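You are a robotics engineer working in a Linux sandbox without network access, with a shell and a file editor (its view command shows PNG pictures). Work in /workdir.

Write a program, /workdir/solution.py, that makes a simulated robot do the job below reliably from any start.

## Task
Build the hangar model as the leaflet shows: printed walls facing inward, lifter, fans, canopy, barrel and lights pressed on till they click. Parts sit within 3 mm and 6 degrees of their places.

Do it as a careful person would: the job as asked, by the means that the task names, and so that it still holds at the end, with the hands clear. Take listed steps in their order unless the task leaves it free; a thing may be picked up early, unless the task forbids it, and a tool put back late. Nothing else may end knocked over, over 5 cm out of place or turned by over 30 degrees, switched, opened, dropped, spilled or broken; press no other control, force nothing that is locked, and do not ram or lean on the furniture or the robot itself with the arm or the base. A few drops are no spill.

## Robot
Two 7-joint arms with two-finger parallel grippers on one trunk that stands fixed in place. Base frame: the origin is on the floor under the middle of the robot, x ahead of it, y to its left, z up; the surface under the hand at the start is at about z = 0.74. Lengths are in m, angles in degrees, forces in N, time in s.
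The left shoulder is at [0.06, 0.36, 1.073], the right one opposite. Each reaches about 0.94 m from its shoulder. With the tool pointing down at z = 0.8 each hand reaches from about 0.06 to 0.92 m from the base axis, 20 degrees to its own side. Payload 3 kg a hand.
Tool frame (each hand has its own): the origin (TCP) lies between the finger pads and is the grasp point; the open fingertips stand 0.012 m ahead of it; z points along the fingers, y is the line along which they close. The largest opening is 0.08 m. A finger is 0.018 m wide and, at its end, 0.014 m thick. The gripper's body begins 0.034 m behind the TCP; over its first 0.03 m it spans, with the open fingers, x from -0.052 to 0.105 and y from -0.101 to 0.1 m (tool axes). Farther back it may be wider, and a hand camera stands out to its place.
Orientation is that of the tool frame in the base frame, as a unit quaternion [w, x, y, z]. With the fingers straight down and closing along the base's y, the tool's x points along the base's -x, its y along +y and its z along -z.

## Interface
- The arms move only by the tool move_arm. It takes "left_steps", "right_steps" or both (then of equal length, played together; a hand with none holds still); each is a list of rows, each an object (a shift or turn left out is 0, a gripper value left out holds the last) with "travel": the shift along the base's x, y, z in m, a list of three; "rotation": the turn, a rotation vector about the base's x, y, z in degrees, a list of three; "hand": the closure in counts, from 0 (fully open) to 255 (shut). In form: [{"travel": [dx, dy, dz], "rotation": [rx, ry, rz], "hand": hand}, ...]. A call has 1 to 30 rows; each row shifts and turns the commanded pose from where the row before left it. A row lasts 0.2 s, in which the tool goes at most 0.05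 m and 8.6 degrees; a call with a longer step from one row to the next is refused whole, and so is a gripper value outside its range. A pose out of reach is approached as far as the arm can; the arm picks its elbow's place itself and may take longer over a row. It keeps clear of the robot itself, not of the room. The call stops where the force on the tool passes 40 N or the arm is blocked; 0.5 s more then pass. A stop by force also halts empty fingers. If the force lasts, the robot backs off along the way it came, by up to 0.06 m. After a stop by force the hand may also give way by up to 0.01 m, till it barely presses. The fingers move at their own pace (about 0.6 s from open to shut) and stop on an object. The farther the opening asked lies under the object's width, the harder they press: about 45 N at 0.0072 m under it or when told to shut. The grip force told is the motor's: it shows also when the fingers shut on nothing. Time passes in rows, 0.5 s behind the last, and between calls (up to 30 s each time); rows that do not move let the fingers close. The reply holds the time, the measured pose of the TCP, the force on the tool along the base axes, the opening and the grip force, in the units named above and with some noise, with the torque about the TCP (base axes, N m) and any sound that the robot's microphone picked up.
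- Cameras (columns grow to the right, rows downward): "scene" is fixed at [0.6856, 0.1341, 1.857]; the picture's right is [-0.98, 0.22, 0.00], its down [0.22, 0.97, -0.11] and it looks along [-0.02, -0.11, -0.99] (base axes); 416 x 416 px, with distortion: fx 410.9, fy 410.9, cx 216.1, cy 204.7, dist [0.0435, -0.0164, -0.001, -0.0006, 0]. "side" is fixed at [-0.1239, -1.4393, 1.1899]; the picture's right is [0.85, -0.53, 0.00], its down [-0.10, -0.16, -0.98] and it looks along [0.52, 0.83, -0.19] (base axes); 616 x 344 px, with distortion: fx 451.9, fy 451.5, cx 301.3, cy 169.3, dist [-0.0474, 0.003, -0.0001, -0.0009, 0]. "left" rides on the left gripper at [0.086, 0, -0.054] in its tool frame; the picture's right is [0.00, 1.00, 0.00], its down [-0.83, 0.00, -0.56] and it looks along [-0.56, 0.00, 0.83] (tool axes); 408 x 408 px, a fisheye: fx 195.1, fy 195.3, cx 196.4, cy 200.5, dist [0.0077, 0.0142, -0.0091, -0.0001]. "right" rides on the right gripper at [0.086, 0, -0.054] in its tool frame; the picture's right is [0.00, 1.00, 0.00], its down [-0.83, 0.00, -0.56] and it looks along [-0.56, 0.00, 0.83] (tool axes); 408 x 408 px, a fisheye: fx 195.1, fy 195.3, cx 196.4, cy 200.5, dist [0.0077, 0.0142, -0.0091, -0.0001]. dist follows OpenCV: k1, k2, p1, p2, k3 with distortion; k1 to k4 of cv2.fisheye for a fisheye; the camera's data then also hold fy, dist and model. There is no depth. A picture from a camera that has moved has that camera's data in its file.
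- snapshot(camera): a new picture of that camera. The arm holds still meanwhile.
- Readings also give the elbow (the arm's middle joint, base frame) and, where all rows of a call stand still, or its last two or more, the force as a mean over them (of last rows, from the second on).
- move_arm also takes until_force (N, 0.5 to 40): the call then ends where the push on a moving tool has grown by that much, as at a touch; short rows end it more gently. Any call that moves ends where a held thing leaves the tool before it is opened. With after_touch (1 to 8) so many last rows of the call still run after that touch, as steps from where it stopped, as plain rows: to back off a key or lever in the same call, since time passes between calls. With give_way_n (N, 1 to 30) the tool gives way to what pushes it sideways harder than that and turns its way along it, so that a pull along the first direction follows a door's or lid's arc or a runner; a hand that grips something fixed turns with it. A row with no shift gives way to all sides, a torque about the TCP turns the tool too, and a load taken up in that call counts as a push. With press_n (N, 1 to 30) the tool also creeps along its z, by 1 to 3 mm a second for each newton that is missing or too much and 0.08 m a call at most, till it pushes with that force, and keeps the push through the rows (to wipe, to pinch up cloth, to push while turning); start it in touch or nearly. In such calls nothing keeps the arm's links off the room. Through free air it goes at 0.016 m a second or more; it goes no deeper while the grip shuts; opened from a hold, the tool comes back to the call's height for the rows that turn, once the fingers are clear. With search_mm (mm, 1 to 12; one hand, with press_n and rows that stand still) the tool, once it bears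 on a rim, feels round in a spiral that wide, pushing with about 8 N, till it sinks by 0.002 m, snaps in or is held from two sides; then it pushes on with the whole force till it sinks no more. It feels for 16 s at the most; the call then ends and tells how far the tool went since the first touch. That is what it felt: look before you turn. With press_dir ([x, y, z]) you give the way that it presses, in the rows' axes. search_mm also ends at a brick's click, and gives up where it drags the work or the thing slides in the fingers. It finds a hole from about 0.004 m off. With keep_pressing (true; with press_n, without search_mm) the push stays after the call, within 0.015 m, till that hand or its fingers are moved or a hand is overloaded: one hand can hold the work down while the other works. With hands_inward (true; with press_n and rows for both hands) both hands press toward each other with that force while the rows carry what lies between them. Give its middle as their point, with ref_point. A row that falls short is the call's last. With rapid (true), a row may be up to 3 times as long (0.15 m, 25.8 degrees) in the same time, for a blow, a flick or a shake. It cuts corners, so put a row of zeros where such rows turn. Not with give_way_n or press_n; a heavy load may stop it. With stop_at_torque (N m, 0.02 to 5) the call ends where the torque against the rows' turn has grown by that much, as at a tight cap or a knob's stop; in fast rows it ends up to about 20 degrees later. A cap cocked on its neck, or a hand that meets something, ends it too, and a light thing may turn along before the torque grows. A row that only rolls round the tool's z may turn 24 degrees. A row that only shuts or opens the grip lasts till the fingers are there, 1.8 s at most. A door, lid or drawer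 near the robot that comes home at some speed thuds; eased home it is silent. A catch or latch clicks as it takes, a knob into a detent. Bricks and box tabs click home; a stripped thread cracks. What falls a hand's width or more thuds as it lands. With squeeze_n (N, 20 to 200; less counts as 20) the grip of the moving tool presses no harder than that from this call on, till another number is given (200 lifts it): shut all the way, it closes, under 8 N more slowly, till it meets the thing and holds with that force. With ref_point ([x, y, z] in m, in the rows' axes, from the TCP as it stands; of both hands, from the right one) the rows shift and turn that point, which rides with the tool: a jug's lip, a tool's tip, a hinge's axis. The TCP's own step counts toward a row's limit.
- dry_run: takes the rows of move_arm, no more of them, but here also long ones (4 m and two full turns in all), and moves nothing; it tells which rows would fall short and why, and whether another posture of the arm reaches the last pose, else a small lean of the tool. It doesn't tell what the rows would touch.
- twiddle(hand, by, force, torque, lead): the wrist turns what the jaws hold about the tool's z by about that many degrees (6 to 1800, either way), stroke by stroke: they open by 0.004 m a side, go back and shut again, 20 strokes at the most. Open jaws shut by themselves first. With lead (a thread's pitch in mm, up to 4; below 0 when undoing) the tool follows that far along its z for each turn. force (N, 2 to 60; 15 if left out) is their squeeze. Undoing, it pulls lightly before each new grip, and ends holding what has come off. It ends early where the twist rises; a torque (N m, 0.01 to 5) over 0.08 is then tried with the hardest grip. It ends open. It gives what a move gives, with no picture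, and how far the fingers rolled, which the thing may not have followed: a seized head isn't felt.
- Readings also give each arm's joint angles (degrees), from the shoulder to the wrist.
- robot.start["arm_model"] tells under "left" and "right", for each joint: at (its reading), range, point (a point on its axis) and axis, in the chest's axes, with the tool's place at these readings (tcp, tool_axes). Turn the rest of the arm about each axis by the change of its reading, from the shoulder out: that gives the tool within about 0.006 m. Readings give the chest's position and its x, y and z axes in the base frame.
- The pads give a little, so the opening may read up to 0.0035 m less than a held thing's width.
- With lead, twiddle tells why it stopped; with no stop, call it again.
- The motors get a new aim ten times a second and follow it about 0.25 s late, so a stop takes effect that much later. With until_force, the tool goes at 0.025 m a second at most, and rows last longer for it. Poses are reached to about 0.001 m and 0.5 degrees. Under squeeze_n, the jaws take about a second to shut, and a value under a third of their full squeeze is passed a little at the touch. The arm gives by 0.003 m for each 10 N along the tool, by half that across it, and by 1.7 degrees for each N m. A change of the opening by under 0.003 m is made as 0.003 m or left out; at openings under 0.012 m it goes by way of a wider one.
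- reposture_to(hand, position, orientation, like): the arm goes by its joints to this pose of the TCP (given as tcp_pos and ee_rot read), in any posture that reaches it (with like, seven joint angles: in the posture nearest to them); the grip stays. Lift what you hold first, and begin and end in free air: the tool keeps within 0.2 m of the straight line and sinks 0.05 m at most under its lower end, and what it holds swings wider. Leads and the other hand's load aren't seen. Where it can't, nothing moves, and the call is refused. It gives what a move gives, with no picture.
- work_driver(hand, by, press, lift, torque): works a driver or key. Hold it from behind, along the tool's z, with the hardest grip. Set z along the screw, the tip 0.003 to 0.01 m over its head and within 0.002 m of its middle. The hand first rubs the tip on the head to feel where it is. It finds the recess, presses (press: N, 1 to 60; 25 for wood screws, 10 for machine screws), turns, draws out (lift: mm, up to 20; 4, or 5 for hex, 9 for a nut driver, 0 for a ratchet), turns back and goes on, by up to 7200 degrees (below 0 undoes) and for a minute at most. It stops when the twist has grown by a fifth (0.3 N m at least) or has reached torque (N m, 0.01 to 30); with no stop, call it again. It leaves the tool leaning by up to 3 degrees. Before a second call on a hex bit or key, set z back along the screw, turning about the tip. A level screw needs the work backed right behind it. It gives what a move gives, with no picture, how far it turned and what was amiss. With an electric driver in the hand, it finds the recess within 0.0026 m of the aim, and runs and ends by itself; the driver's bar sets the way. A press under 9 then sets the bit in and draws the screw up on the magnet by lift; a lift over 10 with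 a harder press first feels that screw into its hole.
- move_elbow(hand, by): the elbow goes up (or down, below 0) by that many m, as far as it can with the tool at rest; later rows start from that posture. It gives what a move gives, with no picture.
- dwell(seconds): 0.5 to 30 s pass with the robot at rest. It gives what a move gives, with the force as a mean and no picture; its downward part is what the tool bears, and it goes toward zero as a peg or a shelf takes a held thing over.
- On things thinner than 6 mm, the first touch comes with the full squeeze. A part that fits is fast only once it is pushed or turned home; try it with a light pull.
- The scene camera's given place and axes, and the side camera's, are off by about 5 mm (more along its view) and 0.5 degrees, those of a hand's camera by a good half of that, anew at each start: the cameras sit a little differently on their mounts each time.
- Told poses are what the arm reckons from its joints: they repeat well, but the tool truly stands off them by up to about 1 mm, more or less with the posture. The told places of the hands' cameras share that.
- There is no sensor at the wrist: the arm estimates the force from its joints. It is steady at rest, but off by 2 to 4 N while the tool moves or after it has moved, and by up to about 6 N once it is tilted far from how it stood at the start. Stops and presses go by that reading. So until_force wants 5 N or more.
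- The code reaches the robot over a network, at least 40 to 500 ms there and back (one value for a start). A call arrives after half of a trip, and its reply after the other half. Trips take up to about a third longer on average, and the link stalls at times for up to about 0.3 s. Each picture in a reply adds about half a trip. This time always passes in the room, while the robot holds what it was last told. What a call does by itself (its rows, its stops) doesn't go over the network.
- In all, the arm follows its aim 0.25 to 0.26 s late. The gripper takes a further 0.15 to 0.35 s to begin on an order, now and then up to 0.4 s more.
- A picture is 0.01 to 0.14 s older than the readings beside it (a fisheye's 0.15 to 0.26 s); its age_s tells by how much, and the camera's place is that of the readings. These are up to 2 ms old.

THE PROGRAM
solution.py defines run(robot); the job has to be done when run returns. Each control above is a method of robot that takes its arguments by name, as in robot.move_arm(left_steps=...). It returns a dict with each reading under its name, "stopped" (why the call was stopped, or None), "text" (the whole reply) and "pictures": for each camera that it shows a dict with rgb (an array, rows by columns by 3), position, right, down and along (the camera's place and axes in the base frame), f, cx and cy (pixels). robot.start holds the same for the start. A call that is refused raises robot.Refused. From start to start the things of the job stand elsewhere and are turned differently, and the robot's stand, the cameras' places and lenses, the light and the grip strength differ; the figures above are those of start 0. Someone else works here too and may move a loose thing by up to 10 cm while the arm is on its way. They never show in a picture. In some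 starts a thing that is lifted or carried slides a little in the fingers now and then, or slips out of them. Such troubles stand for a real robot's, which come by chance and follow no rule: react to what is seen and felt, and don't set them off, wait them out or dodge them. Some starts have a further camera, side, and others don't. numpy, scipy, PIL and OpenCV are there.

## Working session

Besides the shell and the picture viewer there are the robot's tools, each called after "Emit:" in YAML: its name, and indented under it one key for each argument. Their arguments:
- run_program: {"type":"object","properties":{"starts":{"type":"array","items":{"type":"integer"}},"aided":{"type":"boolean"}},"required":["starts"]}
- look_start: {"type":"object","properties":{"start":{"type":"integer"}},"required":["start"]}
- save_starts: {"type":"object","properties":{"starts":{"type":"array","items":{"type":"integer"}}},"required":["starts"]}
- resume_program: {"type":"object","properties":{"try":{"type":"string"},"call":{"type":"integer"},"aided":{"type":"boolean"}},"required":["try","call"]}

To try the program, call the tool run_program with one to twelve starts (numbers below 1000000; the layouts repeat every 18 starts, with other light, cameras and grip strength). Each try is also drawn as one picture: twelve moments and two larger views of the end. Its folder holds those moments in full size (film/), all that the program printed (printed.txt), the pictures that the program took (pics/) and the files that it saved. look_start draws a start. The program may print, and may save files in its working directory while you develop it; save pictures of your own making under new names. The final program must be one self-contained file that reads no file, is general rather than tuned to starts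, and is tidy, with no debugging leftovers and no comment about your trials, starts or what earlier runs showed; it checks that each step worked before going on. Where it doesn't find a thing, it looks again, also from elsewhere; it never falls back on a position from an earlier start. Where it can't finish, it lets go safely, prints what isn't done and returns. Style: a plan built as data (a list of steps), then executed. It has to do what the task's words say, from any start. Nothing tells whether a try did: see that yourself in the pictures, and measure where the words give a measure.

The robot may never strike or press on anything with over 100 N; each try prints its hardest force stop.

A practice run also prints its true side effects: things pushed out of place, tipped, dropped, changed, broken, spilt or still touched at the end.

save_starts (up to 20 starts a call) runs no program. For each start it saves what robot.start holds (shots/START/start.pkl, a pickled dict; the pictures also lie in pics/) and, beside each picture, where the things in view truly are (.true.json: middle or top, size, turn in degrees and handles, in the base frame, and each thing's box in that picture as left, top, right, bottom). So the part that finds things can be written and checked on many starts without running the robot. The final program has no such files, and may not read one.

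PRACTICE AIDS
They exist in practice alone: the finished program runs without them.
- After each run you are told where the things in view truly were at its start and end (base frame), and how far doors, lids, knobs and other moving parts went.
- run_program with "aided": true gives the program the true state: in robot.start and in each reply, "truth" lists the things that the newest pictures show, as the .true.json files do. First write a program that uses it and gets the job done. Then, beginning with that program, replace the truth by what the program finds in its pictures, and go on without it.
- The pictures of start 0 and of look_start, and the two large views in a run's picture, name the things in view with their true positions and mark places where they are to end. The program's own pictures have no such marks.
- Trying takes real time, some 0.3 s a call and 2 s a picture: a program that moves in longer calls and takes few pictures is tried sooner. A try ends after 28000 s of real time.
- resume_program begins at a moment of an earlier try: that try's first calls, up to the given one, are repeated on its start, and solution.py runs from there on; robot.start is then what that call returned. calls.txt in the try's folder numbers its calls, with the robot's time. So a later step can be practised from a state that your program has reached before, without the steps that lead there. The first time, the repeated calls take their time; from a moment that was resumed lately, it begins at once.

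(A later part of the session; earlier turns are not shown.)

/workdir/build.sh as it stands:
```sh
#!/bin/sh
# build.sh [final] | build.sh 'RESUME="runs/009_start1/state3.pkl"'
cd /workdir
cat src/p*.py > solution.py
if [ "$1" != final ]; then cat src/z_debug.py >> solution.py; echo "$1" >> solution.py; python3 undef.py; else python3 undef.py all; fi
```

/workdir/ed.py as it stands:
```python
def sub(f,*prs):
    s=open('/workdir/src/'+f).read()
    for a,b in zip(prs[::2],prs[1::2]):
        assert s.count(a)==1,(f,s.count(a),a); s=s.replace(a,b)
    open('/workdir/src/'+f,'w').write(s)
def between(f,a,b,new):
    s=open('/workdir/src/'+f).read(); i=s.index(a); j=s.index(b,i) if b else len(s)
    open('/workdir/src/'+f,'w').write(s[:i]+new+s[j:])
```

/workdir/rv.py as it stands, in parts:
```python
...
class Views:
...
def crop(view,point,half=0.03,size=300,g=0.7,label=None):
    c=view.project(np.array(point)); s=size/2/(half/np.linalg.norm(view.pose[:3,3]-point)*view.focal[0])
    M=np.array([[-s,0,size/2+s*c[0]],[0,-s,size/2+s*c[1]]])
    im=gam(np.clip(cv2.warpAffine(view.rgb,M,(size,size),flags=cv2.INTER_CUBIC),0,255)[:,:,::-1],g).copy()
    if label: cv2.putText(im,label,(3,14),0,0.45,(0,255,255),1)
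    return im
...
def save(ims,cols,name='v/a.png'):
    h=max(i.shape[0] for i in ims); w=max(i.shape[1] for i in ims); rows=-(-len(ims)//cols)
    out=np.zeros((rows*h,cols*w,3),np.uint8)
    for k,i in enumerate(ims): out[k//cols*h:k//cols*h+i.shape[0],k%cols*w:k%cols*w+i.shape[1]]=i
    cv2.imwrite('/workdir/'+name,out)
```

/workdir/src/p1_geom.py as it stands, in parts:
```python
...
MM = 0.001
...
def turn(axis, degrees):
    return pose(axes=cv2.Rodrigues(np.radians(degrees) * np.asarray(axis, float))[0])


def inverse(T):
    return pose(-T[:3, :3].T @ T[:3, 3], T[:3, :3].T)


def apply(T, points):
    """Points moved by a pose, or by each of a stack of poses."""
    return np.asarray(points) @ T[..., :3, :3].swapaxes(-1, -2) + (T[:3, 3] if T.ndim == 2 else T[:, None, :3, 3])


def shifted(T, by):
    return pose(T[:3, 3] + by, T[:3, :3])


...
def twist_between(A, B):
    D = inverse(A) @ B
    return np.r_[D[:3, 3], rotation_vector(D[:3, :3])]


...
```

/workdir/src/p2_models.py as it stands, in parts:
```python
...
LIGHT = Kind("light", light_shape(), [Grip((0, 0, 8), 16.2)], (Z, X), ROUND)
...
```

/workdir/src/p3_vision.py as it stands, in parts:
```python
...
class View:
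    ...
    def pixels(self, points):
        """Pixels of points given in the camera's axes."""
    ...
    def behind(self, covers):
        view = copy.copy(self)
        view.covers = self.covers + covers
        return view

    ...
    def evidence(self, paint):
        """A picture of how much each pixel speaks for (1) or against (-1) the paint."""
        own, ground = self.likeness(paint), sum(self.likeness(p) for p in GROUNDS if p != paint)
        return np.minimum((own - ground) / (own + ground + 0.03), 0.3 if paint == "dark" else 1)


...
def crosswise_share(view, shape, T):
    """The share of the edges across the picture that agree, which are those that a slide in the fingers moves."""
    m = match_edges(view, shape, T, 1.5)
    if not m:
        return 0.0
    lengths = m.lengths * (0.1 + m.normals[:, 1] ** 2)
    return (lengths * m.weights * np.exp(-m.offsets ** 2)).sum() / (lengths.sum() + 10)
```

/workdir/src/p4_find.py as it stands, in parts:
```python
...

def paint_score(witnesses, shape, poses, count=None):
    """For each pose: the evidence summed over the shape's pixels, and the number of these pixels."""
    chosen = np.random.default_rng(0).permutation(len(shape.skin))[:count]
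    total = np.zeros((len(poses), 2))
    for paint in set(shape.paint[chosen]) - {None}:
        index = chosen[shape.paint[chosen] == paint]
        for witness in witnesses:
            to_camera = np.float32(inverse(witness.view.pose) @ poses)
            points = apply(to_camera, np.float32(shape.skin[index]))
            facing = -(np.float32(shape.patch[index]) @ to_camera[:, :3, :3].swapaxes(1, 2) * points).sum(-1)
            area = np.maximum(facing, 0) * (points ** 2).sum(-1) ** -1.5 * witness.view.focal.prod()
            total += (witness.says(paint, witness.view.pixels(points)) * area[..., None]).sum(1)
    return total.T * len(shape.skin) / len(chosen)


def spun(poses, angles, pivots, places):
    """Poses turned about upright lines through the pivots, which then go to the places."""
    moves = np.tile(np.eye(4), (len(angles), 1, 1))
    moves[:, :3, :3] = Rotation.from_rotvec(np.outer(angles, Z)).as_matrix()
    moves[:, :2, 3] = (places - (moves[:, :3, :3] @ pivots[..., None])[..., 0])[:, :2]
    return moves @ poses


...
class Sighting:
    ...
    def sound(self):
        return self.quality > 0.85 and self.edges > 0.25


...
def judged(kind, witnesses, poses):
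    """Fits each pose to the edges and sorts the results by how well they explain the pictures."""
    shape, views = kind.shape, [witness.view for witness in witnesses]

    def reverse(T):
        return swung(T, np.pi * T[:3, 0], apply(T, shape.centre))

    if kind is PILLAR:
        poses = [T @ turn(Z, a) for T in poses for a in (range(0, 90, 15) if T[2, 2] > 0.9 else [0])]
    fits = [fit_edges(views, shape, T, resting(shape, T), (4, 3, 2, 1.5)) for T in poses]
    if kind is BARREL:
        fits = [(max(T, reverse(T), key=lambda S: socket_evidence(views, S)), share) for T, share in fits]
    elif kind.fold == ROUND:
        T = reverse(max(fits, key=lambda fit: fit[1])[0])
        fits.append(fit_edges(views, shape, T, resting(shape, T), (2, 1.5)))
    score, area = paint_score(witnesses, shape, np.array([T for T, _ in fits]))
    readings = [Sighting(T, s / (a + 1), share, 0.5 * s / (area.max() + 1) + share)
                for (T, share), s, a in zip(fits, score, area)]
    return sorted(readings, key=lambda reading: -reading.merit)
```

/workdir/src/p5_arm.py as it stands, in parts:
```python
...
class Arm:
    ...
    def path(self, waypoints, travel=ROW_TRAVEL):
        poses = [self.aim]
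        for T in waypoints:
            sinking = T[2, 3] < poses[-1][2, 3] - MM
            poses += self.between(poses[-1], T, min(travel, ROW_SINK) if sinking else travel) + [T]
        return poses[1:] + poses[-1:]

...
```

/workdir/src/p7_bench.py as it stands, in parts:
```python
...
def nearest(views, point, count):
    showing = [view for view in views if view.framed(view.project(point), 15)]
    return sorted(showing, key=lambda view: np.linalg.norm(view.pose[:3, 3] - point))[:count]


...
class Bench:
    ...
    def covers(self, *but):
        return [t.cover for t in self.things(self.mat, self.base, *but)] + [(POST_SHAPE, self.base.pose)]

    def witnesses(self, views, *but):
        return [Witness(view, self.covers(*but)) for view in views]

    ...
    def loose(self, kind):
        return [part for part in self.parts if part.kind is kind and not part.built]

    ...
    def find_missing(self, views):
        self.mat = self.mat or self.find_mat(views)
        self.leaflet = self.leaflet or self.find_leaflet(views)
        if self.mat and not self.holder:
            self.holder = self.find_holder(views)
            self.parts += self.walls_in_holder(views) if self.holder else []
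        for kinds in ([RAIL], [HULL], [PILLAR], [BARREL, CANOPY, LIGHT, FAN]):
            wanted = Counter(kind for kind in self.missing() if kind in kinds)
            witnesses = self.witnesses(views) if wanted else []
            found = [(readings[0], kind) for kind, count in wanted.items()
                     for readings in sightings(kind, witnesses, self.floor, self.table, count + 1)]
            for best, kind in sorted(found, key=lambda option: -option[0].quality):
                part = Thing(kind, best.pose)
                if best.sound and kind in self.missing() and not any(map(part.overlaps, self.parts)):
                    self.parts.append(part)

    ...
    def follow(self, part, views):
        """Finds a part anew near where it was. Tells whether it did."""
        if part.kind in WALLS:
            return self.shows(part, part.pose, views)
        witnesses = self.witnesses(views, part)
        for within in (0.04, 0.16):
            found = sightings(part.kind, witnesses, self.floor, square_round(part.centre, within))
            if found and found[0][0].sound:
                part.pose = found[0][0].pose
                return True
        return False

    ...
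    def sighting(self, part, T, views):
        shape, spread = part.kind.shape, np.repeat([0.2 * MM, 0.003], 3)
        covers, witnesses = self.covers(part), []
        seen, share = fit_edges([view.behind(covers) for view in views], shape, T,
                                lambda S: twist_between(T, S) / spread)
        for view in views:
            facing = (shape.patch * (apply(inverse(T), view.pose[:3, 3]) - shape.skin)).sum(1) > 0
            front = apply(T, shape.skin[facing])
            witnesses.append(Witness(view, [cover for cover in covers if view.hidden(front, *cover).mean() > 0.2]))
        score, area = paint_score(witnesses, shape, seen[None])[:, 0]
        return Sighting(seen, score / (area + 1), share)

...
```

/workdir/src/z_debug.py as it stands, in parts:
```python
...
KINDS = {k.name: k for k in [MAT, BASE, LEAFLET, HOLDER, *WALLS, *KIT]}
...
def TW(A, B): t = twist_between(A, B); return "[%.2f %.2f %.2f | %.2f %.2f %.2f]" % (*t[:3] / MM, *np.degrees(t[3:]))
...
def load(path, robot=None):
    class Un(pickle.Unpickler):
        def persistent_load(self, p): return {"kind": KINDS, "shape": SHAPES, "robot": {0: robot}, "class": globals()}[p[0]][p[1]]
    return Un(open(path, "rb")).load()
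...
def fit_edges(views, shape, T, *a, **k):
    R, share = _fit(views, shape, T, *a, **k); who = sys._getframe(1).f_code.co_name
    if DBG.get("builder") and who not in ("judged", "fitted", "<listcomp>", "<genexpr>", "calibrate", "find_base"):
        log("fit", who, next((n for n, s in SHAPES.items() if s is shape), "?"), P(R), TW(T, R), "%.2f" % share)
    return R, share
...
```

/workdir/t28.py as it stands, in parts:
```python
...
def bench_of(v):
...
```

```bash
cd /workdir && cat > t36.py <<'EOF'
exec(open('t28.py').read().split("if __name__=='__main__':\n for")[0])
R=pickle.load(open('v/st1.pkl','rb'))+pickle.load(open('v/st2.pkl','rb'))
def per_paint(W,shape,T):
    out={}
    for paint in sorted(set(shape.paint)-{None}):
        s=copy.copy(shape); s.paint=np.where(shape.paint==paint,shape.paint,None)
        out[paint]=paint_score(W,s,T[None])[:,0]
    return out
VV={}; ims=[]
for r in sorted([r for r in R if r[4]=='light' and (r[5]<8 or r[6]+2*r[7]>1.0)],key=lambda r:(r[5]>8,-r[6]-2*r[7])):
    V=VV.setdefault(r[0],None) or Views(r[0]); VV[r[0]]=V
    vs=[V[r[1]+k] for k in range(3)]; b=bench_of(vs[0]); 
    but=[] if r[2]=='ghost' else [min(b.loose(KINDS[r[3]]),key=lambda t:np.linalg.norm(t.centre-r[8][:3,3]))]
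    pp=per_paint(b.witnesses(vs,*but),LIGHT.shape,r[8])
    print(len(ims),r[0],r[1],r[2],'e%.0f p%.2f s%.2f'%r[5:8],*['%s %.2f/%.0f'%(k,v[0]/(v[1]+1),v[1]) for k,v in pp.items()])
    c=apply(r[8],LIGHT.shape.centre)
    if len(ims)<24: ims.append(crop(nearest(vs,c,1)[0] if nearest(vs,c,1) else vs[0],c,0.03,160,label=str(len(ims))))
save(ims,8)
EOF
python3 t36.py
```

```text
0 015_start28 208 own e1 p0.50 s0.63 amber 0.57/1317 iron 0.35/677
1 015_start18 152 own e1 p0.50 s0.61 amber 0.55/1315 iron 0.40/674
2 015_start28 80 ghost e2 p0.51 s0.58 amber 0.58/190 iron 0.49/514
3 015_start18 161 own e0 p0.42 s0.58 amber 0.45/1241 iron 0.35/595
4 015_start20 37 ghost e1 p0.00 s0.77 amber 0.00/133 iron 0.00/174
5 015_start28 70 ghost e2 p0.38 s0.56 amber 0.56/247 iron 0.28/441
6 013_start11 41 ghost e1 p0.00 s0.61 amber 0.00/183 iron 0.00/201
7 015_start22 58 ghost e2 p-0.00 s0.52 amber 0.00/539 iron -0.00/284
8 013_start4 125 ghost e401 p0.67 s0.58 amber 0.00/0 iron 0.67/86
9 015_start18 101 ghost e431 p0.00 s0.83 amber 0.00/313 iron 0.00/656
10 015_start28 235 own e221 p0.62 s0.46 amber -0.01/248 iron 0.74/1342
11 015_start28 232 ghost e221 p0.66 s0.39 amber -0.02/169 iron 0.78/916
12 015_start28 208 ghost e116 p0.38 s0.51 amber 0.00/0 iron 0.38/8
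13 015_start28 217 ghost e225 p0.70 s0.35 amber -0.01/89 iron 0.82/490
14 015_start28 232 own e220 p0.66 s0.36 amber -0.01/153 iron 0.78/889
15 015_start28 239 own e221 p0.60 s0.39 amber -0.09/257 iron 0.74/1323
16 015_start28 221 ghost e229 p0.71 s0.31 amber -0.01/62 iron 0.81/426
17 013_start11 25 ghost e357 p0.80 s0.26 amber -0.03/58 iron 0.91/421
18 015_start28 224 own e224 p0.61 s0.34 amber 0.06/318 iron 0.81/869
19 015_start28 224 ghost e221 p0.56 s0.37 amber 0.03/290 iron 0.74/848
20 015_start31 52 ghost e165 p0.44 s0.41 amber -0.22/60 iron 0.55/382
21 013_start14 55 ghost e271 p0.70 s0.28 amber 0.00/0 iron 0.70/310
22 015_start28 239 ghost e221 p0.55 s0.35 amber -0.01/269 iron 0.67/1339
23 015_start20 58 ghost e334 p0.72 s0.25 amber -0.13/19 iron 0.76/414
24 013_start14 25 ghost e266 p0.61 s0.30 amber -0.17/69 iron 0.75/391
24 013_start3 61 ghost e390 p0.74 s0.21 amber -0.08/38 iron 0.91/186
24 015_start31 108 ghost e486 p0.71 s0.22 amber -0.10/30 iron 0.77/394
24 015_start31 25 ghost e443 p0.76 s0.19 amber -0.03/90 iron 0.90/514
24 013_start14 49 kind e259 p0.29 s0.42 amber 0.51/829 iron -0.10/452
24 015_start28 235 ghost e152 p0.10 s0.51 amber -0.02/306 iron 0.22/314
24 013_start5 77 ghost e222 p0.53 s0.28 amber -0.01/217 iron 0.70/702
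24 013_start5 37 ghost e315 p0.70 s0.20 amber -0.04/88 iron 0.82/523
24 015_start18 83 ghost e205 p0.40 s0.34 amber -0.04/250 iron 0.52/894
24 013_start17 50 ghost e317 p0.00 s0.54 amber 0.00/282 iron 0.00/629
24 015_start18 25 ghost e289 p0.77 s0.15 amber -0.19/52 iron 0.90/389
24 015_start31 43 ghost e71 p0.00 s0.53 amber 0.00/270 iron 0.00/745
24 015_start18 161 ghost e185 p0.57 s0.24 amber -0.30/53 iron 0.71/334
24 015_start22 92 ghost e445 p0.19 s0.42 amber 0.00/90 iron 0.22/543
24 013_start13 25 ghost e440 p0.71 s0.16 amber -0.03/94 iron 0.84/542
24 015_start20 118 kind e234 p0.15 s0.44 amber 0.00/254 iron 0.20/868
```

View /workdir/v/a.png

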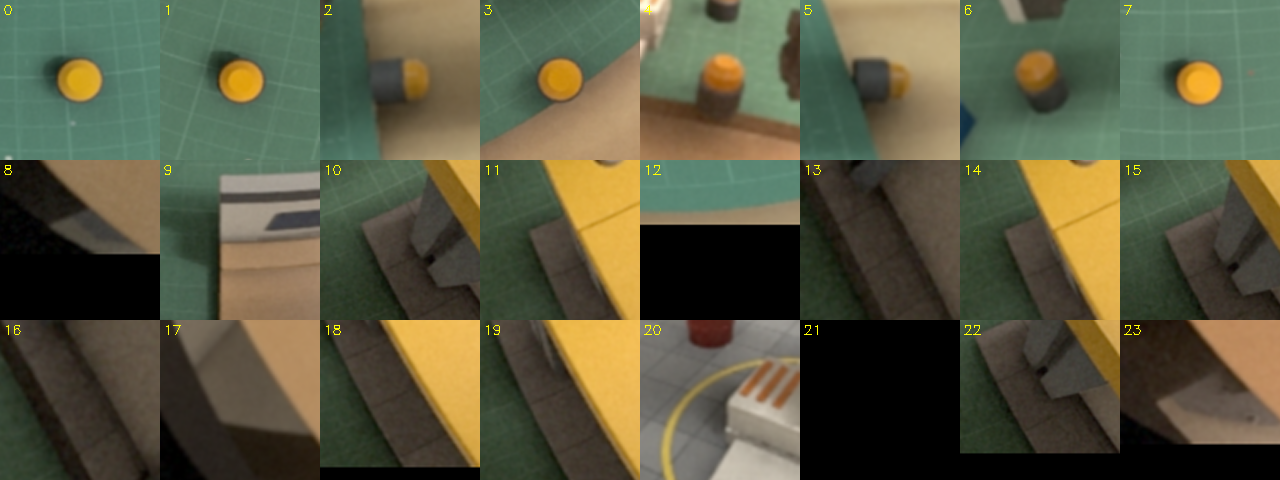

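```bash
cd /workdir && python3 - <<'EOF'
from ed import *
sub('src/p3_vision.py','0.3 if paint == "dark" else 1)','0.3 if paint in ("dark", "iron") else 1)')
sub('src/p4_find.py','''def paint_score(witnesses, shape, poses, count=None):''','''def paint_score(witnesses, shape, poses, count=None, but=None):''',
'''    for paint in set(shape.paint[chosen]) - {None}:''','''    for paint in set(shape.paint[chosen]) - {None, but}:''',
'''    score, area = paint_score(witnesses, shape, np.array([T for T, _ in fits]))
    readings = [Sighting(T, s / (a + 1), share, 0.5 * s / (area.max() + 1) + share)
                for (T, share), s, a in zip(fits, score, area)]
''','''    score, area = paint_score(witnesses, shape, np.array([T for T, _ in fits]))
    readings = [Sighting(T, paint_share(witnesses, shape, T), share, 0.5 * s / (area.max() + 1) + share)
                for (T, share), s in zip(fits, score)]
''','''def spun(poses,''','''def paint_share(witnesses, shape, T):
    """The mean evidence over the shape's pixels. Iron doesn't count, since any shadow looks like it."""
    score, area = paint_score(witnesses, shape, T[None], but="iron")[:, 0]
    return score / (area + 10)


def spun(poses,''',
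'return self.quality > 0.85 and self.edges > 0.25','return self.quality > 0.85 and self.edges > 0.25 and self.paint > 0.12')
sub('src/p7_bench.py','''        score, area = paint_score(witnesses, shape, seen[None])[:, 0]
        return Sighting(seen, score / (area + 1), share)''','''        return Sighting(seen, paint_share(witnesses, shape, seen), share)''')
EOF
cat t29.py; python3 - <<'EOF'
import pickle,numpy as np
R=pickle.load(open('/workdir/v/st1.pkl','rb'))+pickle.load(open('/workdir/v/st2.pkl','rb'))
f=lambda r:'%s/%d:%s(%s) p%.2f s%.2f'%(r[0].split('start')[1],r[1],r[2][0],r[3][:3],r[6],r[7])
print(*map(f,sorted([r for r in R if r[4]=='fan' and r[2]=='own'],key=lambda r:r[6])[:8]),sep=' | ')
print(*map(f,sorted([r for r in R if r[4]=='fan' and r[5]>8 and r[3]!='lifter'],key=lambda r:-r[6])[:8]),sep=' | ')
EOF
```

```text
exec(open('t28.py').read().split("if __name__=='__main__':\n for")[0])
res={}
for pat in sys.argv[1:]:
  for d in sorted(glob.glob('runs/'+pat)):
    if not os.path.exists(d+'/views.pkl'): continue
    V=Views(os.path.basename(d))
    for k in range(len(V)):
        tag=V.raw[k]['tag']
        if tag not in ('fit','resting_pose','pick'): continue
        v=V[k]; b=bench_of(v)
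        if v.held: continue
        p=min(b.parts,key=lambda p:p.kind.shape.distance(apply(inverse(p.pose),v.tool[:3,3]-np.outer(np.arange(0,.07,.005),Z))).min())
        t=true_of(v,p.kind,p.centre)
        if not t: continue
        ok=np.linalg.norm(t['centre']-p.centre)<.004
        s=b.sighting(p,p.pose,[v])
        if ok and (s.quality<1.1 or s.edges<.33): print(d,k,p.kind.name,tag,round(s.paint,2),round(s.edges,2),t["tilt"],P(p.pose))
        res.setdefault((p.kind.name,tag[:3] if ok else 'NEG'),[]).append((s.paint,s.edges,s.quality))
        for dx in (X,-X,Y,-Y):
            s=b.sighting(p,shifted(p.pose,dx*0.035),[v]); res.setdefault((p.kind.name,'neg'),[]).append((s.paint,s.edges,s.quality))
for k,a in sorted(res.items()): print(k,len(a),np.min(a,0).round(2),np.max(a,0).round(2))
20/118:o(fan) p-0.08 s0.37 | 5/77:o(fan) p0.09 s0.23 | 20/96:o(fan) p0.37 s0.67 | 28/70:o(fan) p0.45 s0.57 | 11/41:o(fan) p0.46 s0.53 | 20/105:o(fan) p0.47 s0.73 | 18/44:o(fan) p0.48 s0.67 | 31/43:o(fan) p0.48 s0.71
4/125:g(fan) p0.33 s0.20 | 14/61:g(fan) p0.32 s0.19 | 14/55:g(fan) p0.31 s0.21 | 28/232:k(lig) p0.21 s0.22 | 28/224:k(lig) p0.19 s0.19 | 20/96:g(fan) p0.12 s0.03 | 3/61:k(bar) p0.11 s0.28 | 5/77:o(fan) p0.09 s0.23Traceback (most recent call last):
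  File "<stdin>", line 2, in <module>
  File "/workdir/ed.py", line 2, in sub
    s=open('/workdir/src/'+f).read()
      ~~~~^^^^^^^^^^^^^^^^^^^
FileNotFoundError: [Errno 2] No such file or directory: '/workdir/src/src/p3_vision.py'
```

```bash
cd /workdir && cat ed.py && python3 - <<'EOF'
from ed import *
sub('p3_vision.py','0.3 if paint == "dark" else 1)','0.3 if paint in ("dark", "iron") else 1)')
sub('p4_find.py','''def paint_score(witnesses, shape, poses, count=None):''','''def paint_score(witnesses, shape, poses, count=None, but=None):''',
'''    for paint in set(shape.paint[chosen]) - {None}:''','''    for paint in set(shape.paint[chosen]) - {None, but}:''',
'''    readings = [Sighting(T, s / (a + 1), share, 0.5 * s / (area.max() + 1) + share)
                for (T, share), s, a in zip(fits, score, area)]
''','''    readings = [Sighting(T, paint_share(witnesses, shape, T), share, 0.5 * s / (area.max() + 1) + share)
                for (T, share), s in zip(fits, score)]
''','''def spun(poses,''','''def paint_share(witnesses, shape, T):
    """The mean evidence over the shape's pixels. Iron doesn't count, since any shadow looks like it."""
    score, area = paint_score(witnesses, shape, T[None], but="iron")[:, 0]
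    return score / (area + 10)


def spun(poses,''',
'return self.quality > 0.85 and self.edges > 0.25','return self.quality > 0.85 and self.edges > 0.25 and self.paint > 0.12')
sub('p7_bench.py','''        score, area = paint_score(witnesses, shape, seen[None])[:, 0]
        return Sighting(seen, score / (area + 1), share)''','''        return Sighting(seen, paint_share(witnesses, shape, seen), share)''')
EOF
grep -c paint_share src/*.py; export OMP_NUM_THREADS=1; (timeout 560 python3 t29.py '015_start*' '013_start1[04]' '013_start4' > /tmp/a.txt 2>&1 & timeout 560 python3 t30.py '015_start*' '013_start1[0134]' '013_start4' > /tmp/b.txt 2>&1; wait); cat /tmp/a.txt /tmp/b.txt
```

```text
def sub(f,*prs):
    s=open('/workdir/src/'+f).read()
    for a,b in zip(prs[::2],prs[1::2]):
        assert s.count(a)==1,(f,s.count(a),a); s=s.replace(a,b)
    open('/workdir/src/'+f,'w').write(s)
def between(f,a,b,new):
    s=open('/workdir/src/'+f).read(); i=s.index(a); j=s.index(b,i) if b else len(s)
    open('/workdir/src/'+f,'w').write(s[:i]+new+s[j:])
src/p1_geom.py:0
src/p2_models.py:0
src/p3_vision.py:0
src/p4_find.py:2
src/p5_arm.py:0
src/p6_plan.py:0
src/p7_bench.py:1
src/p8_build.py:0
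src/z_debug.py:0
runs/015_start20 113 fan fit 0.23 0.24 1 (594.2 -59.9 770.5 y-164.8 t0.2)
runs/015_start21 114 canopy fit 0.58 0.32 1 (686.1 -74.4 785.4 y-89.6 t0.2)
runs/013_start4 122 fan resting_pose 0.16 0.46 85 (570.1 -449.6 750.4 y87.0 t90.0)
('barrel', 'fit') 8 [0.68 0.71 2.11] [0.89 0.89 2.64]
('barrel', 'neg') 80 [-0.96  0.03 -0.89] [0.46 0.22 0.73]
('barrel', 'res') 12 [0.35 0.65 1.64] [0.84 0.83 2.46]
('canopy', 'fit') 5 [0.58 0.32 1.22] [0.84 0.86 2.52]
('canopy', 'neg') 44 [-0.96  0.07 -0.81] [-0.23  0.44  0.47]
('canopy', 'res') 6 [0.33 0.74 1.8 ] [0.87 0.86 2.58]
('door wall', 'fit') 2 [0.   0.92 1.86] [0.02 0.96 1.91]
('door wall', 'neg') 8 [-0.96  0.06 -0.83] [0.16 0.9  1.86]
('fan', 'fit') 16 [0.23 0.24 0.71] [0.61 0.63 1.85]
('fan', 'neg') 128 [-0.96  0.   -0.88] [0.19 0.3  0.64]
('fan', 'res') 16 [0.16 0.43 1.07] [0.79 0.71 2.  ]
('lifter', 'fit') 10 [0.44 0.45 1.57] [0.78 0.63 2.01]
('lifter', 'neg') 96 [-0.6   0.07 -0.4 ] [0.05 0.23 0.42]
('lifter', 'res') 14 [0.49 0.44 1.45] [0.78 0.69 2.05]
('light', 'fit') 2 [0.68 0.56 1.8 ] [0.75 0.6  1.95]
('light', 'neg') 8 [-0.83  0.06 -0.66] [0.21 0.2  0.38]
('pillar', 'fit') 16 [0.84 0.68 2.24] [0.91 0.8  2.49]
('pillar', 'neg') 64 [-0.92  0.05 -0.76] [0.23 0.27 0.62]
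('pipe wall', 'fit') 2 [0.03 0.93 1.94] [0.07 0.96 1.95]
('pipe wall', 'neg') 8 [-0.23  0.08 -0.07] [0.08 0.88 1.8 ]
('rail', 'fit') 3 [0.69 0.75 2.19] [0.89 0.93 2.7 ]
('rail', 'neg') 12 [-0.77  0.21 -0.34] [0.76 0.63 1.96]
('window wall', 'fit') 2 [0.01 0.77 1.64] [0.1  0.92 1.86]
('window wall', 'neg') 8 [-0.96  0.08 -0.79] [0.17 0.88 1.78]
<string>:9: DeprecationWarning: Pickle, copy, and deepcopy support will be removed from itertools in Python 3.14.
015_start18 38s miss [] 
    pillar e0 p0.66 s0.69 (711.1 267.5 750.0 y99.3 t0.0)  
    fan e56 p0.05 s0.44 (653.3 -205.2 760.4 y13.5 t90.0) 
015_start20 34s miss ['pillar'] 
    fan e99 p0.14 s0.38 (590.5 -281.0 760.4 y-170.0 t90.0) 
015_start21 34s miss ['pillar'] 
    rail e95 p0.44 s0.56 (880.9 -314.6 749.7 y90.0 t0.0)  
    light e94 p-0.03 s0.42 (716.0 -462.1 748.1 y-4.7 t90.0)  
    fan e49 p0.02 s0.48 (689.8 -331.8 760.4 y-150.5 t90.0) 
015_start22 35s miss ['pillar', 'light'] 
    rail e95 p0.46 s0.55 (831.3 -314.4 749.9 y90.0 t0.0)  
    fan e150 p0.10 s0.40 (703.7 -389.5 762.4 y89.3 t180.0) 
015_start28 36s miss ['light'] 
    rail e96 p0.47 s0.50 (830.7 -365.9 750.2 y89.7 t0.0)  
    fan e237 p0.14 s0.55 (849.4 -450.3 750.5 y41.1 t90.0) 
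015_start31 37s miss [] 
    rail e94 p0.46 s0.62 (930.5 -264.5 749.9 y90.0 t0.0)  
    light e122 p0.03 s0.44 (797.0 -331.9 758.0 y-68.2 t90.0)  
    fan e87 p0.09 s0.48 (803.0 -339.9 762.4 y94.1 t180.0) 
013_start10 36s miss ['light'] 
    rail e94 p0.49 s0.56 (830.2 -364.4 749.8 y90.0 t0.0)  
    fan e251 p0.15 s0.49 (863.7 -438.9 750.5 y45.3 t90.0) 
013_start11 37s miss [] 
    rail e95 p0.47 s0.54 (828.3 -426.3 748.2 y135.1 t4.3)  
    canopy e60 p0.03 s0.39 (641.0 -190.9 760.0 y153.7 t90.0)  
    fan e207 p0.09 s0.52 (623.9 -198.0 760.4 y141.7 t90.0)  
    fan e1 p0.31 s0.38 (583.2 -436.2 750.0 y-48.2 t0.0) USED
013_start13 36s miss [] 
    rail e96 p0.48 s0.68 (931.5 -263.6 749.8 y90.1 t0.0)  
    canopy e70 p0.00 s0.42 (794.2 -340.0 762.8 y153.7 t90.0)  
    fan e87 p0.09 s0.42 (803.8 -338.6 762.4 y-176.7 t180.0) 
013_start14 36s miss [] 
    rail e94 p0.41 s0.56 (830.3 -364.5 749.9 y90.0 t0.0)  
    light e259 p0.52 s0.45 (834.0 -346.1 740.0 y-17.1 t0.0)  
    fan e179 p0.09 s0.56 (532.6 -220.7 760.5 y-28.1 t90.0) 
013_start4 35s miss ['light'] 
    rail e94 p0.47 s0.55 (830.1 -315.4 749.8 y90.0 t0.0)  
    light e103 p-0.01 s0.41 (637.0 -280.6 758.0 y2.2 t90.0)  
    fan e149 p0.10 s0.45 (702.6 -390.3 762.4 y-114.8 t180.0) 
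```

```bash
cd /workdir && python3 - <<'EOF'
from ed import *
sub('p4_find.py','''        return self.quality > 0.85 and self.edges > 0.25 and self.paint > 0.12
''','''        return self.quality > 0.85 and self.edges > 0.25

    @property
    def convincing(self):
        return self.sound and self.paint > 0.2
''')
sub('p7_bench.py','if best.sound and kind','if best.convincing and kind','found[0][0].sound','found[0][0].convincing')
EOF
cat > t37.py <<'EOF'
# sight_load shares on logged views
exec(open('t28.py').read().split("if __name__=='__main__':\n for")[0])
res={}
class A: pass
for pat in sys.argv[1:]:
  for d in sorted(glob.glob('runs/'+pat)):
    V=Views(os.path.basename(d))
    for k in range(len(V)):
        if not V.raw[k]['held']: continue
        v=V[k]; b=bench_of(v); kd,g=v.held; shape=kd.shape; view=v.behind(b.covers())
        def fitted(slide, swing, slack):
            tool = shifted(view.tool, -Z * slide * MM) @ turn(Y, swing)
            spread = np.array([0.3 * MM * slack, 0.2 * MM, 0.5 * MM * slack, 0.002, 0.02 * slack, 0.002])
            T, share = fit_edges([view], shape, tool @ g, lambda S: twist_between(tool, S @ inverse(g)) / spread)
            return T, (share + crosswise_share(view, shape, T)) / 2
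        T,s=fitted(0,0,.3)
        m=max((fitted(sl,sw,0.8) for sl in range(-6,13,3) for sw in (-16,-8,0,8,16)),key=lambda f:f[1])
        res.setdefault(kd.name,[]).append((s,m[1]-s))
        if m[1]>s+.12 or s<.25: print(d[5:],k,kd.name,v.tag,'%.2f %.2f'%(s,m[1]),TW(T@inverse(g),m[0]@inverse(g)),flush=True)
for k,a in res.items(): print(k,len(a),np.percentile(a,[0,50,100],axis=0).round(2).T.tolist())
EOF
export OMP_NUM_THREADS=1; (timeout 560 python3 t37.py '015_start18' '015_start20' 015_start22 > /tmp/a.txt 2>&1 & timeout 560 python3 t37.py 015_start28 015_start31 > /tmp/b.txt 2>&1; wait); cat /tmp/a.txt /tmp/b.txt; ./build.sh
```

```text
015_start18 24 barrel set_down 0.49 0.74 [0.01 0.05 -0.56 | 0.00 0.11 -0.01]
015_start18 62 fan slide_in 0.29 0.55 [0.26 0.02 -2.28 | 0.00 8.04 0.00]
015_start18 72 canopy slide_in 0.57 0.70 [-0.55 -0.06 -2.52 | -0.00 -14.85 0.00]
015_start18 159 light slide_in 0.53 0.73 [-0.09 0.09 -0.37 | 0.01 0.64 0.00]
015_start18 168 light slide_in 0.48 0.77 [-0.33 0.02 -3.88 | -0.00 7.76 -0.00]
015_start20 42 barrel set_down 0.60 0.84 [-2.21 -0.01 2.34 | 0.00 0.86 0.00]
015_start20 101 fan sight 0.16 0.49 [0.29 0.13 -2.04 | -0.01 1.37 -0.00]
015_start22 56 fan slide_in 0.23 0.41 [-0.13 -0.02 -0.38 | 0.00 7.85 0.00]
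015_start22 63 fan set_down 0.47 0.68 [-0.18 0.13 -0.71 | -0.01 7.43 0.00]
015_start22 71 fan slide_in 0.20 0.46 [0.33 0.05 -2.10 | 0.00 7.73 -0.00]
barrel 12 [[0.49, 0.82, 0.92], [0.0, 0.03, 0.25]]
lifter 22 [[0.44, 0.56, 0.68], [-0.0, 0.03, 0.12]]
fan 21 [[0.16, 0.43, 0.6], [-0.01, 0.03, 0.33]]
canopy 8 [[0.57, 0.67, 0.76], [0.0, 0.01, 0.13]]
pillar 28 [[0.64, 0.74, 0.83], [-0.0, 0.0, 0.12]]
window wall 3 [[0.62, 0.75, 0.76], [0.0, 0.0, 0.03]]
pipe wall 3 [[0.65, 0.76, 0.79], [-0.0, 0.0, 0.0]]
door wall 3 [[0.62, 0.73, 0.76], [0.01, 0.02, 0.04]]
rail 3 [[0.82, 0.85, 0.87], [0.0, 0.0, 0.01]]
light 6 [[0.48, 0.66, 0.76], [-0.0, 0.02, 0.29]]
015_start28 36 barrel set_down 0.66 0.79 [0.36 0.00 0.86 | -0.00 2.70 -0.01]
015_start28 42 barrel set_down 0.32 0.67 [-0.20 -0.03 -0.76 | -0.00 6.29 0.01]
015_start28 75 fan sight 0.38 0.62 [0.09 -0.00 0.24 | -0.00 15.87 0.00]
015_start28 78 fan slide_in 0.28 0.65 [-1.52 0.00 -3.16 | 0.00 16.36 -0.00]
015_start28 91 canopy set_down 0.45 0.58 [-1.55 -0.07 -2.53 | 0.00 -9.85 -0.00]
015_start28 97 canopy sight 0.60 0.75 [0.14 -0.13 0.79 | 0.00 -6.47 -0.00]
015_start28 98 canopy sight 0.55 0.76 [0.13 -0.05 0.84 | 0.01 -6.12 -0.00]
015_start28 100 canopy slide_in 0.47 0.77 [-0.10 0.09 5.15 | -0.00 -17.36 -0.00]
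015_start28 131 pillar sight 0.44 0.79 [-0.22 -0.01 -1.02 | -0.02 0.44 0.01]
015_start28 169 door wall slide_in 0.00 0.30 [-0.50 0.01 -2.96 | -0.00 -16.00 0.00]
015_start28 170 door wall slide_in 0.23 0.33 [0.92 0.06 5.88 | 0.00 -0.13 -0.00]
015_start28 172 door wall slide_in 0.13 0.17 [0.00 -0.01 -0.00 | -0.00 -8.01 0.00]
015_start28 173 door wall sight 0.54 0.82 [0.45 0.01 2.78 | 0.01 15.38 0.09]
015_start28 175 door wall slide_in 0.00 0.47 [-0.97 0.02 -5.92 | 0.00 -7.99 -0.01]
015_start28 178 door wall slide_in 0.23 0.42 [-1.00 0.02 -5.91 | 0.00 -8.00 -0.01]
015_start28 179 door wall sight 0.54 0.82 [2.05 -0.08 12.00 | -0.07 15.38 -0.11]
015_start28 182 door wall slide_in 0.50 0.77 [0.42 0.09 2.91 | 0.09 16.54 -0.06]
015_start28 185 door wall sight 0.62 0.79 [-0.40 0.10 -3.14 | -0.08 15.19 0.24]
015_start28 195 door wall sight 0.61 0.75 [-0.44 0.01 -2.76 | 0.02 -1.44 -0.01]
015_start28 196 door wall sight 0.63 0.80 [-0.44 0.01 -2.74 | 0.02 -1.52 -0.01]
015_start28 197 door wall slide_in 0.00 0.00 [-1.02 -0.01 -5.91 | 0.00 -16.00 -0.00]
015_start31 24 barrel set_down 0.69 0.88 [0.04 0.09 0.25 | 0.03 -1.08 0.00]
015_start31 30 barrel sight 0.24 0.75 [-0.12 0.15 -0.70 | 0.02 -1.20 -0.00]
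015_start31 67 canopy sight 0.65 0.79 [-0.36 -0.07 2.07 | -0.01 -8.13 0.01]
barrel 9 [[0.24, 0.79, 0.91], [0.0, 0.05, 0.52]]
lifter 6 [[0.6, 0.64, 0.68], [0.0, 0.01, 0.03]]
fan 14 [[0.28, 0.46, 0.62], [-0.01, 0.04, 0.37]]
canopy 10 [[0.45, 0.61, 0.73], [0.0, 0.11, 0.31]]
pillar 30 [[0.44, 0.76, 0.91], [-0.0, 0.0, 0.35]]
window wall 3 [[0.63, 0.73, 0.74], [0.0, 0.0, 0.01]]
pipe wall 3 [[0.62, 0.73, 0.74], [-0.0, 0.0, 0.0]]
door wall 25 [[0.0, 0.54, 0.82], [-0.0, 0.09, 0.47]]
rail 3 [[0.83, 0.85, 0.87], [0.0, 0.0, 0.0]]
light 3 [[0.73, 0.75, 0.76], [0.01, 0.04, 0.05]]
```

Emit:
run_program:
  starts: [19,24,26,29]
  aided: true

```text
start 19: the program ran to its end; ended at 595 s after 261 calls; force stops 1, the hardest at 53 N; side effects: none; picture: runs/018_start19/film.png
truly, at the start (base frame, m): grooved pillar middle [0.662, 0.105, 0.785], turned 86.0 degrees; grooved pillar middle [0.543, -0.079, 0.785], turned 163.0 degrees; grooved pillar middle [0.592, 0.28, 0.785], turned -16.0 degrees; grooved pillar middle [0.722, 0.264, 0.785], turned -52.0 degrees; door wall panel middle [0.646, 0.185, 0.79], turned -90.0 degrees; pipe wall panel middle [0.698, 0.185, 0.79], turned -90.0 degrees; window wall panel middle [0.75, 0.185, 0.79], turned -90.0 degrees; corner rail middle [0.735, -0.365, 0.755], turned -90.0 degrees; warning light middle [0.641, -0.288, 0.76], turned -86.0 degrees; warning light middle [0.576, -0.441, 0.76], turned -121.0 degrees; lifter hull middle [0.561, -0.297, 0.763], turned 29.0 degrees; cockpit canopy middle [0.652, -0.235, 0.757], turned 172.0 degrees; fuel barrel middle [0.703, -0.44, 0.765], turned -90.0 degrees; lift fan middle [0.604, -0.5, 0.747], turned -67.0 degrees; lift fan middle [0.706, -0.502, 0.746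], turned 170.0 degrees; slotted wall holder middle [0.698, 0.185, 0.76], turned -90.0 degrees
truly, at the end (base frame, m): grooved pillar middle [0.662, 0.105, 0.785], turned 86.0 degrees; grooved pillar middle [0.543, -0.079, 0.785], turned 163.0 degrees; grooved pillar middle [0.592, 0.28, 0.785], turned -16.0 degrees; grooved pillar middle [0.722, 0.264, 0.785], turned -52.0 degrees; door wall panel middle [0.646, 0.185, 0.79], turned -90.0 degrees; pipe wall panel middle [0.698, 0.185, 0.79], turned -90.0 degrees; window wall panel middle [0.75, 0.185, 0.79], turned -90.0 degrees; corner rail middle [0.751, -0.339, 0.755], turned -89.0 degrees; warning light middle [0.641, -0.288, 0.76], turned -86.0 degrees; warning light middle [0.576, -0.441, 0.76], turned -121.0 degrees; lifter hull middle [0.639, -0.117, 0.779], turned -90.0 degrees; cockpit canopy middle [0.652, -0.235, 0.757], turned 172.0 degrees; fuel barrel middle [0.683, -0.04, 0.781], turned 13.0 degrees; lift fan middle [0.604, -0.5, 0.747], turned -67.0 degrees; lift fan middle [0.708, -0.085, 0.772], turned 142.0 degrees; hangar base middle [0.663, -0.09, 0.802], turned -90.0 degrees
#257 trouble: the fan doesn't go home
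#258 trouble: the right arm has no clear way
#258 trouble: the right arm has no clear way
#258 trouble: the right arm has no clear way
#258 trouble: the right arm has no clear way
#258 trouble: the right arm has no clear way
#258 trouble: the right arm has no clear way
#258 trouble: the right arm has no clear way
#258 trouble: the right arm has no clear way
#258 trouble: the right arm has no clear way
#258 trouble: the right arm has no clear way
Not done: the fan isn't fitted; the fan isn't fitted; the canopy isn't fitted; the pillar isn't fitted; the pillar isn't fitted; the pillar isn't fitted; the pillar isn't fitted; the window wall isn't fitted; the pipe wall isn't fitted; the door wall isn't fitted; the rail isn't fitted; the light isn't fitted; the light isn't fitted; the right arm has no clear way; the right arm has no clear way
calls 261 views 82 clock 594.9 real 781 cpu 81

start 24: the program ran to its end; ended at 1953 s after 952 calls; force stops 0; side effects: none; picture: runs/018_start24/film.png
truly, at the start (base frame, m): grooved pillar middle [0.616, 0.352, 0.785], turned 88.0 degrees; grooved pillar middle [0.67, 0.45, 0.785], turned -156.0 degrees; grooved pillar middle [0.661, 0.231, 0.785], turned -84.0 degrees; grooved pillar middle [0.859, 0.288, 0.785], turned 146.0 degrees; door wall panel middle [0.696, 0.335, 0.79], turned -90.0 degrees; pipe wall panel middle [0.748, 0.335, 0.79], turned -90.0 degrees; window wall panel middle [0.8, 0.335, 0.79], turned -90.0 degrees; corner rail middle [0.861, -0.354, 0.751], turned 9.0 degrees; warning light middle [0.658, -0.115, 0.76], turned -19.0 degrees; warning light middle [0.741, -0.211, 0.76], turned -168.0 degrees; lifter hull middle [0.559, -0.028, 0.762], turned -87.0 degrees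; cockpit canopy middle [0.59, -0.132, 0.757], turned -157.0 degrees; fuel barrel middle [0.638, -0.337, 0.761], turned 102.0 degrees; lift fan middle [0.841, -0.212, 0.756], turned 167.0 degrees; lift fan middle [0.716, -0.088, 0.756], turned 0.0 degrees; hangar base middle [0.713, 0.06, 0.802], turned -90.0 degrees
truly, at the end (base frame, m): grooved pillar middle [0.678, 0.155, 0.801], turned 90.0 degrees; grooved pillar middle [0.773, 0.155, 0.801], turned 180.0 degrees; grooved pillar middle [0.773, 0.06, 0.801], turned 1.0 degrees; grooved pillar middle [0.773, -0.035, 0.801], turned 180.0 degrees; door wall panel middle [0.696, 0.335, 0.79], turned -90.0 degrees; pipe wall panel middle [0.718, 0.193, 0.764], turned -24.0 degrees; window wall panel middle [0.773, 0.107, 0.8], turned -90.0 degrees; corner rail middle [0.861, -0.354, 0.751], turned 9.0 degrees; warning light middle [0.658, -0.115, 0.76], turned -19.0 degrees; warning light middle [0.741, -0.211, 0.76], turned -168.0 degrees; lifter hull middle [0.689, 0.033, 0.779], turned -90.0 degrees; cockpit canopy middle [0.689, 0.029, 0.793], turned -90.0 degrees; fuel barrel middle [0.733, 0.11, 0.781], turned 11.0 degrees; lift fan middle [0.648, 0.051, 0.777], turned 163.0 degrees; lift fan middle [0.73, 0.051, 0.777], turned 109.0 degrees; slotted wall holder middle [0.748, 0.335, 0.76], turned -90.0 degrees
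#269 trouble: the fan doesn't go home
#366 trouble: the fan doesn't go home
#457 trouble: the fan doesn't go home
#715 trouble: the left arm: stopped in row 14 (left hand): the held thing left the tool; the commanded pose is now the measured one
#726 trouble: the pipe wall isn't where it was
Not done: the pipe wall isn't fitted; the door wall isn't fitted; the rail isn't fitted; the light isn't fitted; the light isn't fitted; no pipe wall is to be seen
calls 952 views 295 clock 1952.7 real 2341 cpu 178

start 26: the program ran to its end; ended at 1011 s after 489 calls; force stops 0; side effects: none; picture: runs/018_start26/film.png
truly, at the start (base frame, m): grooved pillar middle [0.825, 0.3, 0.775], turned -3.0 degrees; grooved pillar middle [0.518, 0.287, 0.785], turned 163.0 degrees; grooved pillar middle [0.742, 0.363, 0.785], turned -8.0 degrees; grooved pillar middle [0.461, 0.342, 0.751], turned 160.0 degrees; door wall panel middle [0.646, 0.285, 0.79], turned -90.0 degrees; pipe wall panel middle [0.698, 0.285, 0.79], turned -90.0 degrees; window wall panel middle [0.75, 0.285, 0.79], turned -90.0 degrees; corner rail middle [0.736, -0.265, 0.755], turned -90.0 degrees; warning light middle [0.561, -0.341, 0.76], turned 21.0 degrees; warning light middle [0.629, -0.387, 0.76], turned -135.0 degrees; lifter hull middle [0.519, -0.22, 0.763], turned 98.0 degrees; cockpit canopy middle [0.506, -0.026, 0.754], turned 131.0 degrees; fuel barrel middle [0.645, -0.237, 0.761], turned 35.0 degrees; lift fan middle [0.824, -0.34, 0.746], turned 97.0 degrees; lift fan middle [0.592, -0.14, 0.756], turned -6.0 degrees; slotted wall holder middle [0.698, 0.285, 0.76], turned -90.0 degrees
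truly, at the end (base frame, m): grooved pillar middle [0.825, 0.3, 0.775], turned -3.0 degrees; grooved pillar middle [0.518, 0.287, 0.785], turned 163.0 degrees; grooved pillar middle [0.742, 0.363, 0.785], turned -8.0 degrees; grooved pillar middle [0.461, 0.342, 0.751], turned 160.0 degrees; door wall panel middle [0.646, 0.285, 0.79], turned -90.0 degrees; pipe wall panel middle [0.698, 0.285, 0.79], turned -90.0 degrees; window wall panel middle [0.75, 0.285, 0.79], turned -90.0 degrees; corner rail middle [0.736, -0.265, 0.755], turned -90.0 degrees; warning light middle [0.561, -0.341, 0.76], turned 21.0 degrees; warning light middle [0.629, -0.387, 0.76], turned -135.0 degrees; lifter hull middle [0.639, -0.017, 0.779], turned -90.0 degrees; cockpit canopy middle [0.506, -0.026, 0.754], turned 131.0 degrees; fuel barrel middle [0.683, 0.06, 0.781], turned -101.0 degrees; lift fan middle [0.824, -0.34, 0.746], turned 97.0 degrees; lift fan middle [0.68, 0.0, 0.778], turned 117.0 degrees; slotted wall holder middle [0.698, 0.285, 0.76], turned -90.0 degrees
Not done: the fan isn't fitted; the canopy isn't fitted; the pillar isn't fitted; the pillar isn't fitted; the pillar isn't fitted; the pillar isn't fitted; the window wall isn't fitted; the pipe wall isn't fitted; the door wall isn't fitted; the rail isn't fitted; the light isn't fitted; the light isn't fitted; no fan is to be seen
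calls 489 views 172 clock 1010.7 real 973 cpu 108

start 29: the program ran to its end; ended at 1445 s after 679 calls; force stops 1, the hardest at 40 N; side effects: none; picture: runs/018_start29/film.png
truly, at the start (base frame, m): grooved pillar middle [0.862, 0.193, 0.751], turned 169.0 degrees; grooved pillar middle [0.527, 0.115, 0.785], turned -6.0 degrees; grooved pillar middle [0.621, 0.343, 0.785], turned 178.0 degrees; grooved pillar middle [0.528, 0.013, 0.785], turned -99.0 degrees; door wall panel middle [0.646, 0.235, 0.79], turned -90.0 degrees; pipe wall panel middle [0.698, 0.235, 0.79], turned -90.0 degrees; window wall panel middle [0.75, 0.235, 0.79], turned -90.0 degrees; corner rail middle [0.761, -0.493, 0.75], turned -45.0 degrees; warning light middle [0.561, -0.206, 0.76], turned -70.0 degrees; warning light middle [0.631, -0.296, 0.76], turned -95.0 degrees; lifter hull middle [0.506, -0.104, 0.762], turned 14.0 degrees; cockpit canopy middle [0.614, -0.252, 0.757], turned 72.0 degrees; fuel barrel middle [0.636, -0.204, 0.761], turned 63.0 degrees; lift fan middle [0.782, -0.34, 0.756], turned -77.0 degrees; lift fan middle [0.583, -0.435, 0.756], turned 60.0 degrees; hangar base middle [0.663, -0.04, 0.802], turned -90.0 degrees
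truly, at the end (base frame, m): grooved pillar middle [0.723, -0.135, 0.801], turned 0.0 degrees; grooved pillar middle [0.723, 0.055, 0.801], turned 0.0 degrees; grooved pillar middle [0.628, 0.055, 0.801], turned -180.0 degrees; grooved pillar middle [0.723, -0.039, 0.801], turned -91.0 degrees; door wall panel middle [0.723, -0.086, 0.8], turned -90.0 degrees; pipe wall panel middle [0.675, 0.055, 0.8], turned 0.0 degrees; window wall panel middle [0.724, 0.008, 0.8], turned -90.0 degrees; corner rail middle [0.676, -0.04, 0.841], turned -90.0 degrees; warning light middle [0.723, -0.135, 0.856], turned -64.0 degrees; warning light middle [0.628, 0.055, 0.857], turned -74.0 degrees; lifter hull middle [0.639, -0.067, 0.779], turned -90.0 degrees; cockpit canopy middle [0.639, -0.071, 0.793], turned -90.0 degrees; fuel barrel middle [0.683, 0.01, 0.781], turned 63.0 degrees; lift fan middle [0.598, -0.049, 0.778], turned -60.0 degrees; lift fan middle [0.68, -0.049, 0.778], turned -110.0 degrees; slotted wall holder middle [0.698, 0.235, 0.76], turned -90.0 degrees
The hangar is built.
calls 679 views 178 clock 1445.3 real 1714 cpu 135
```

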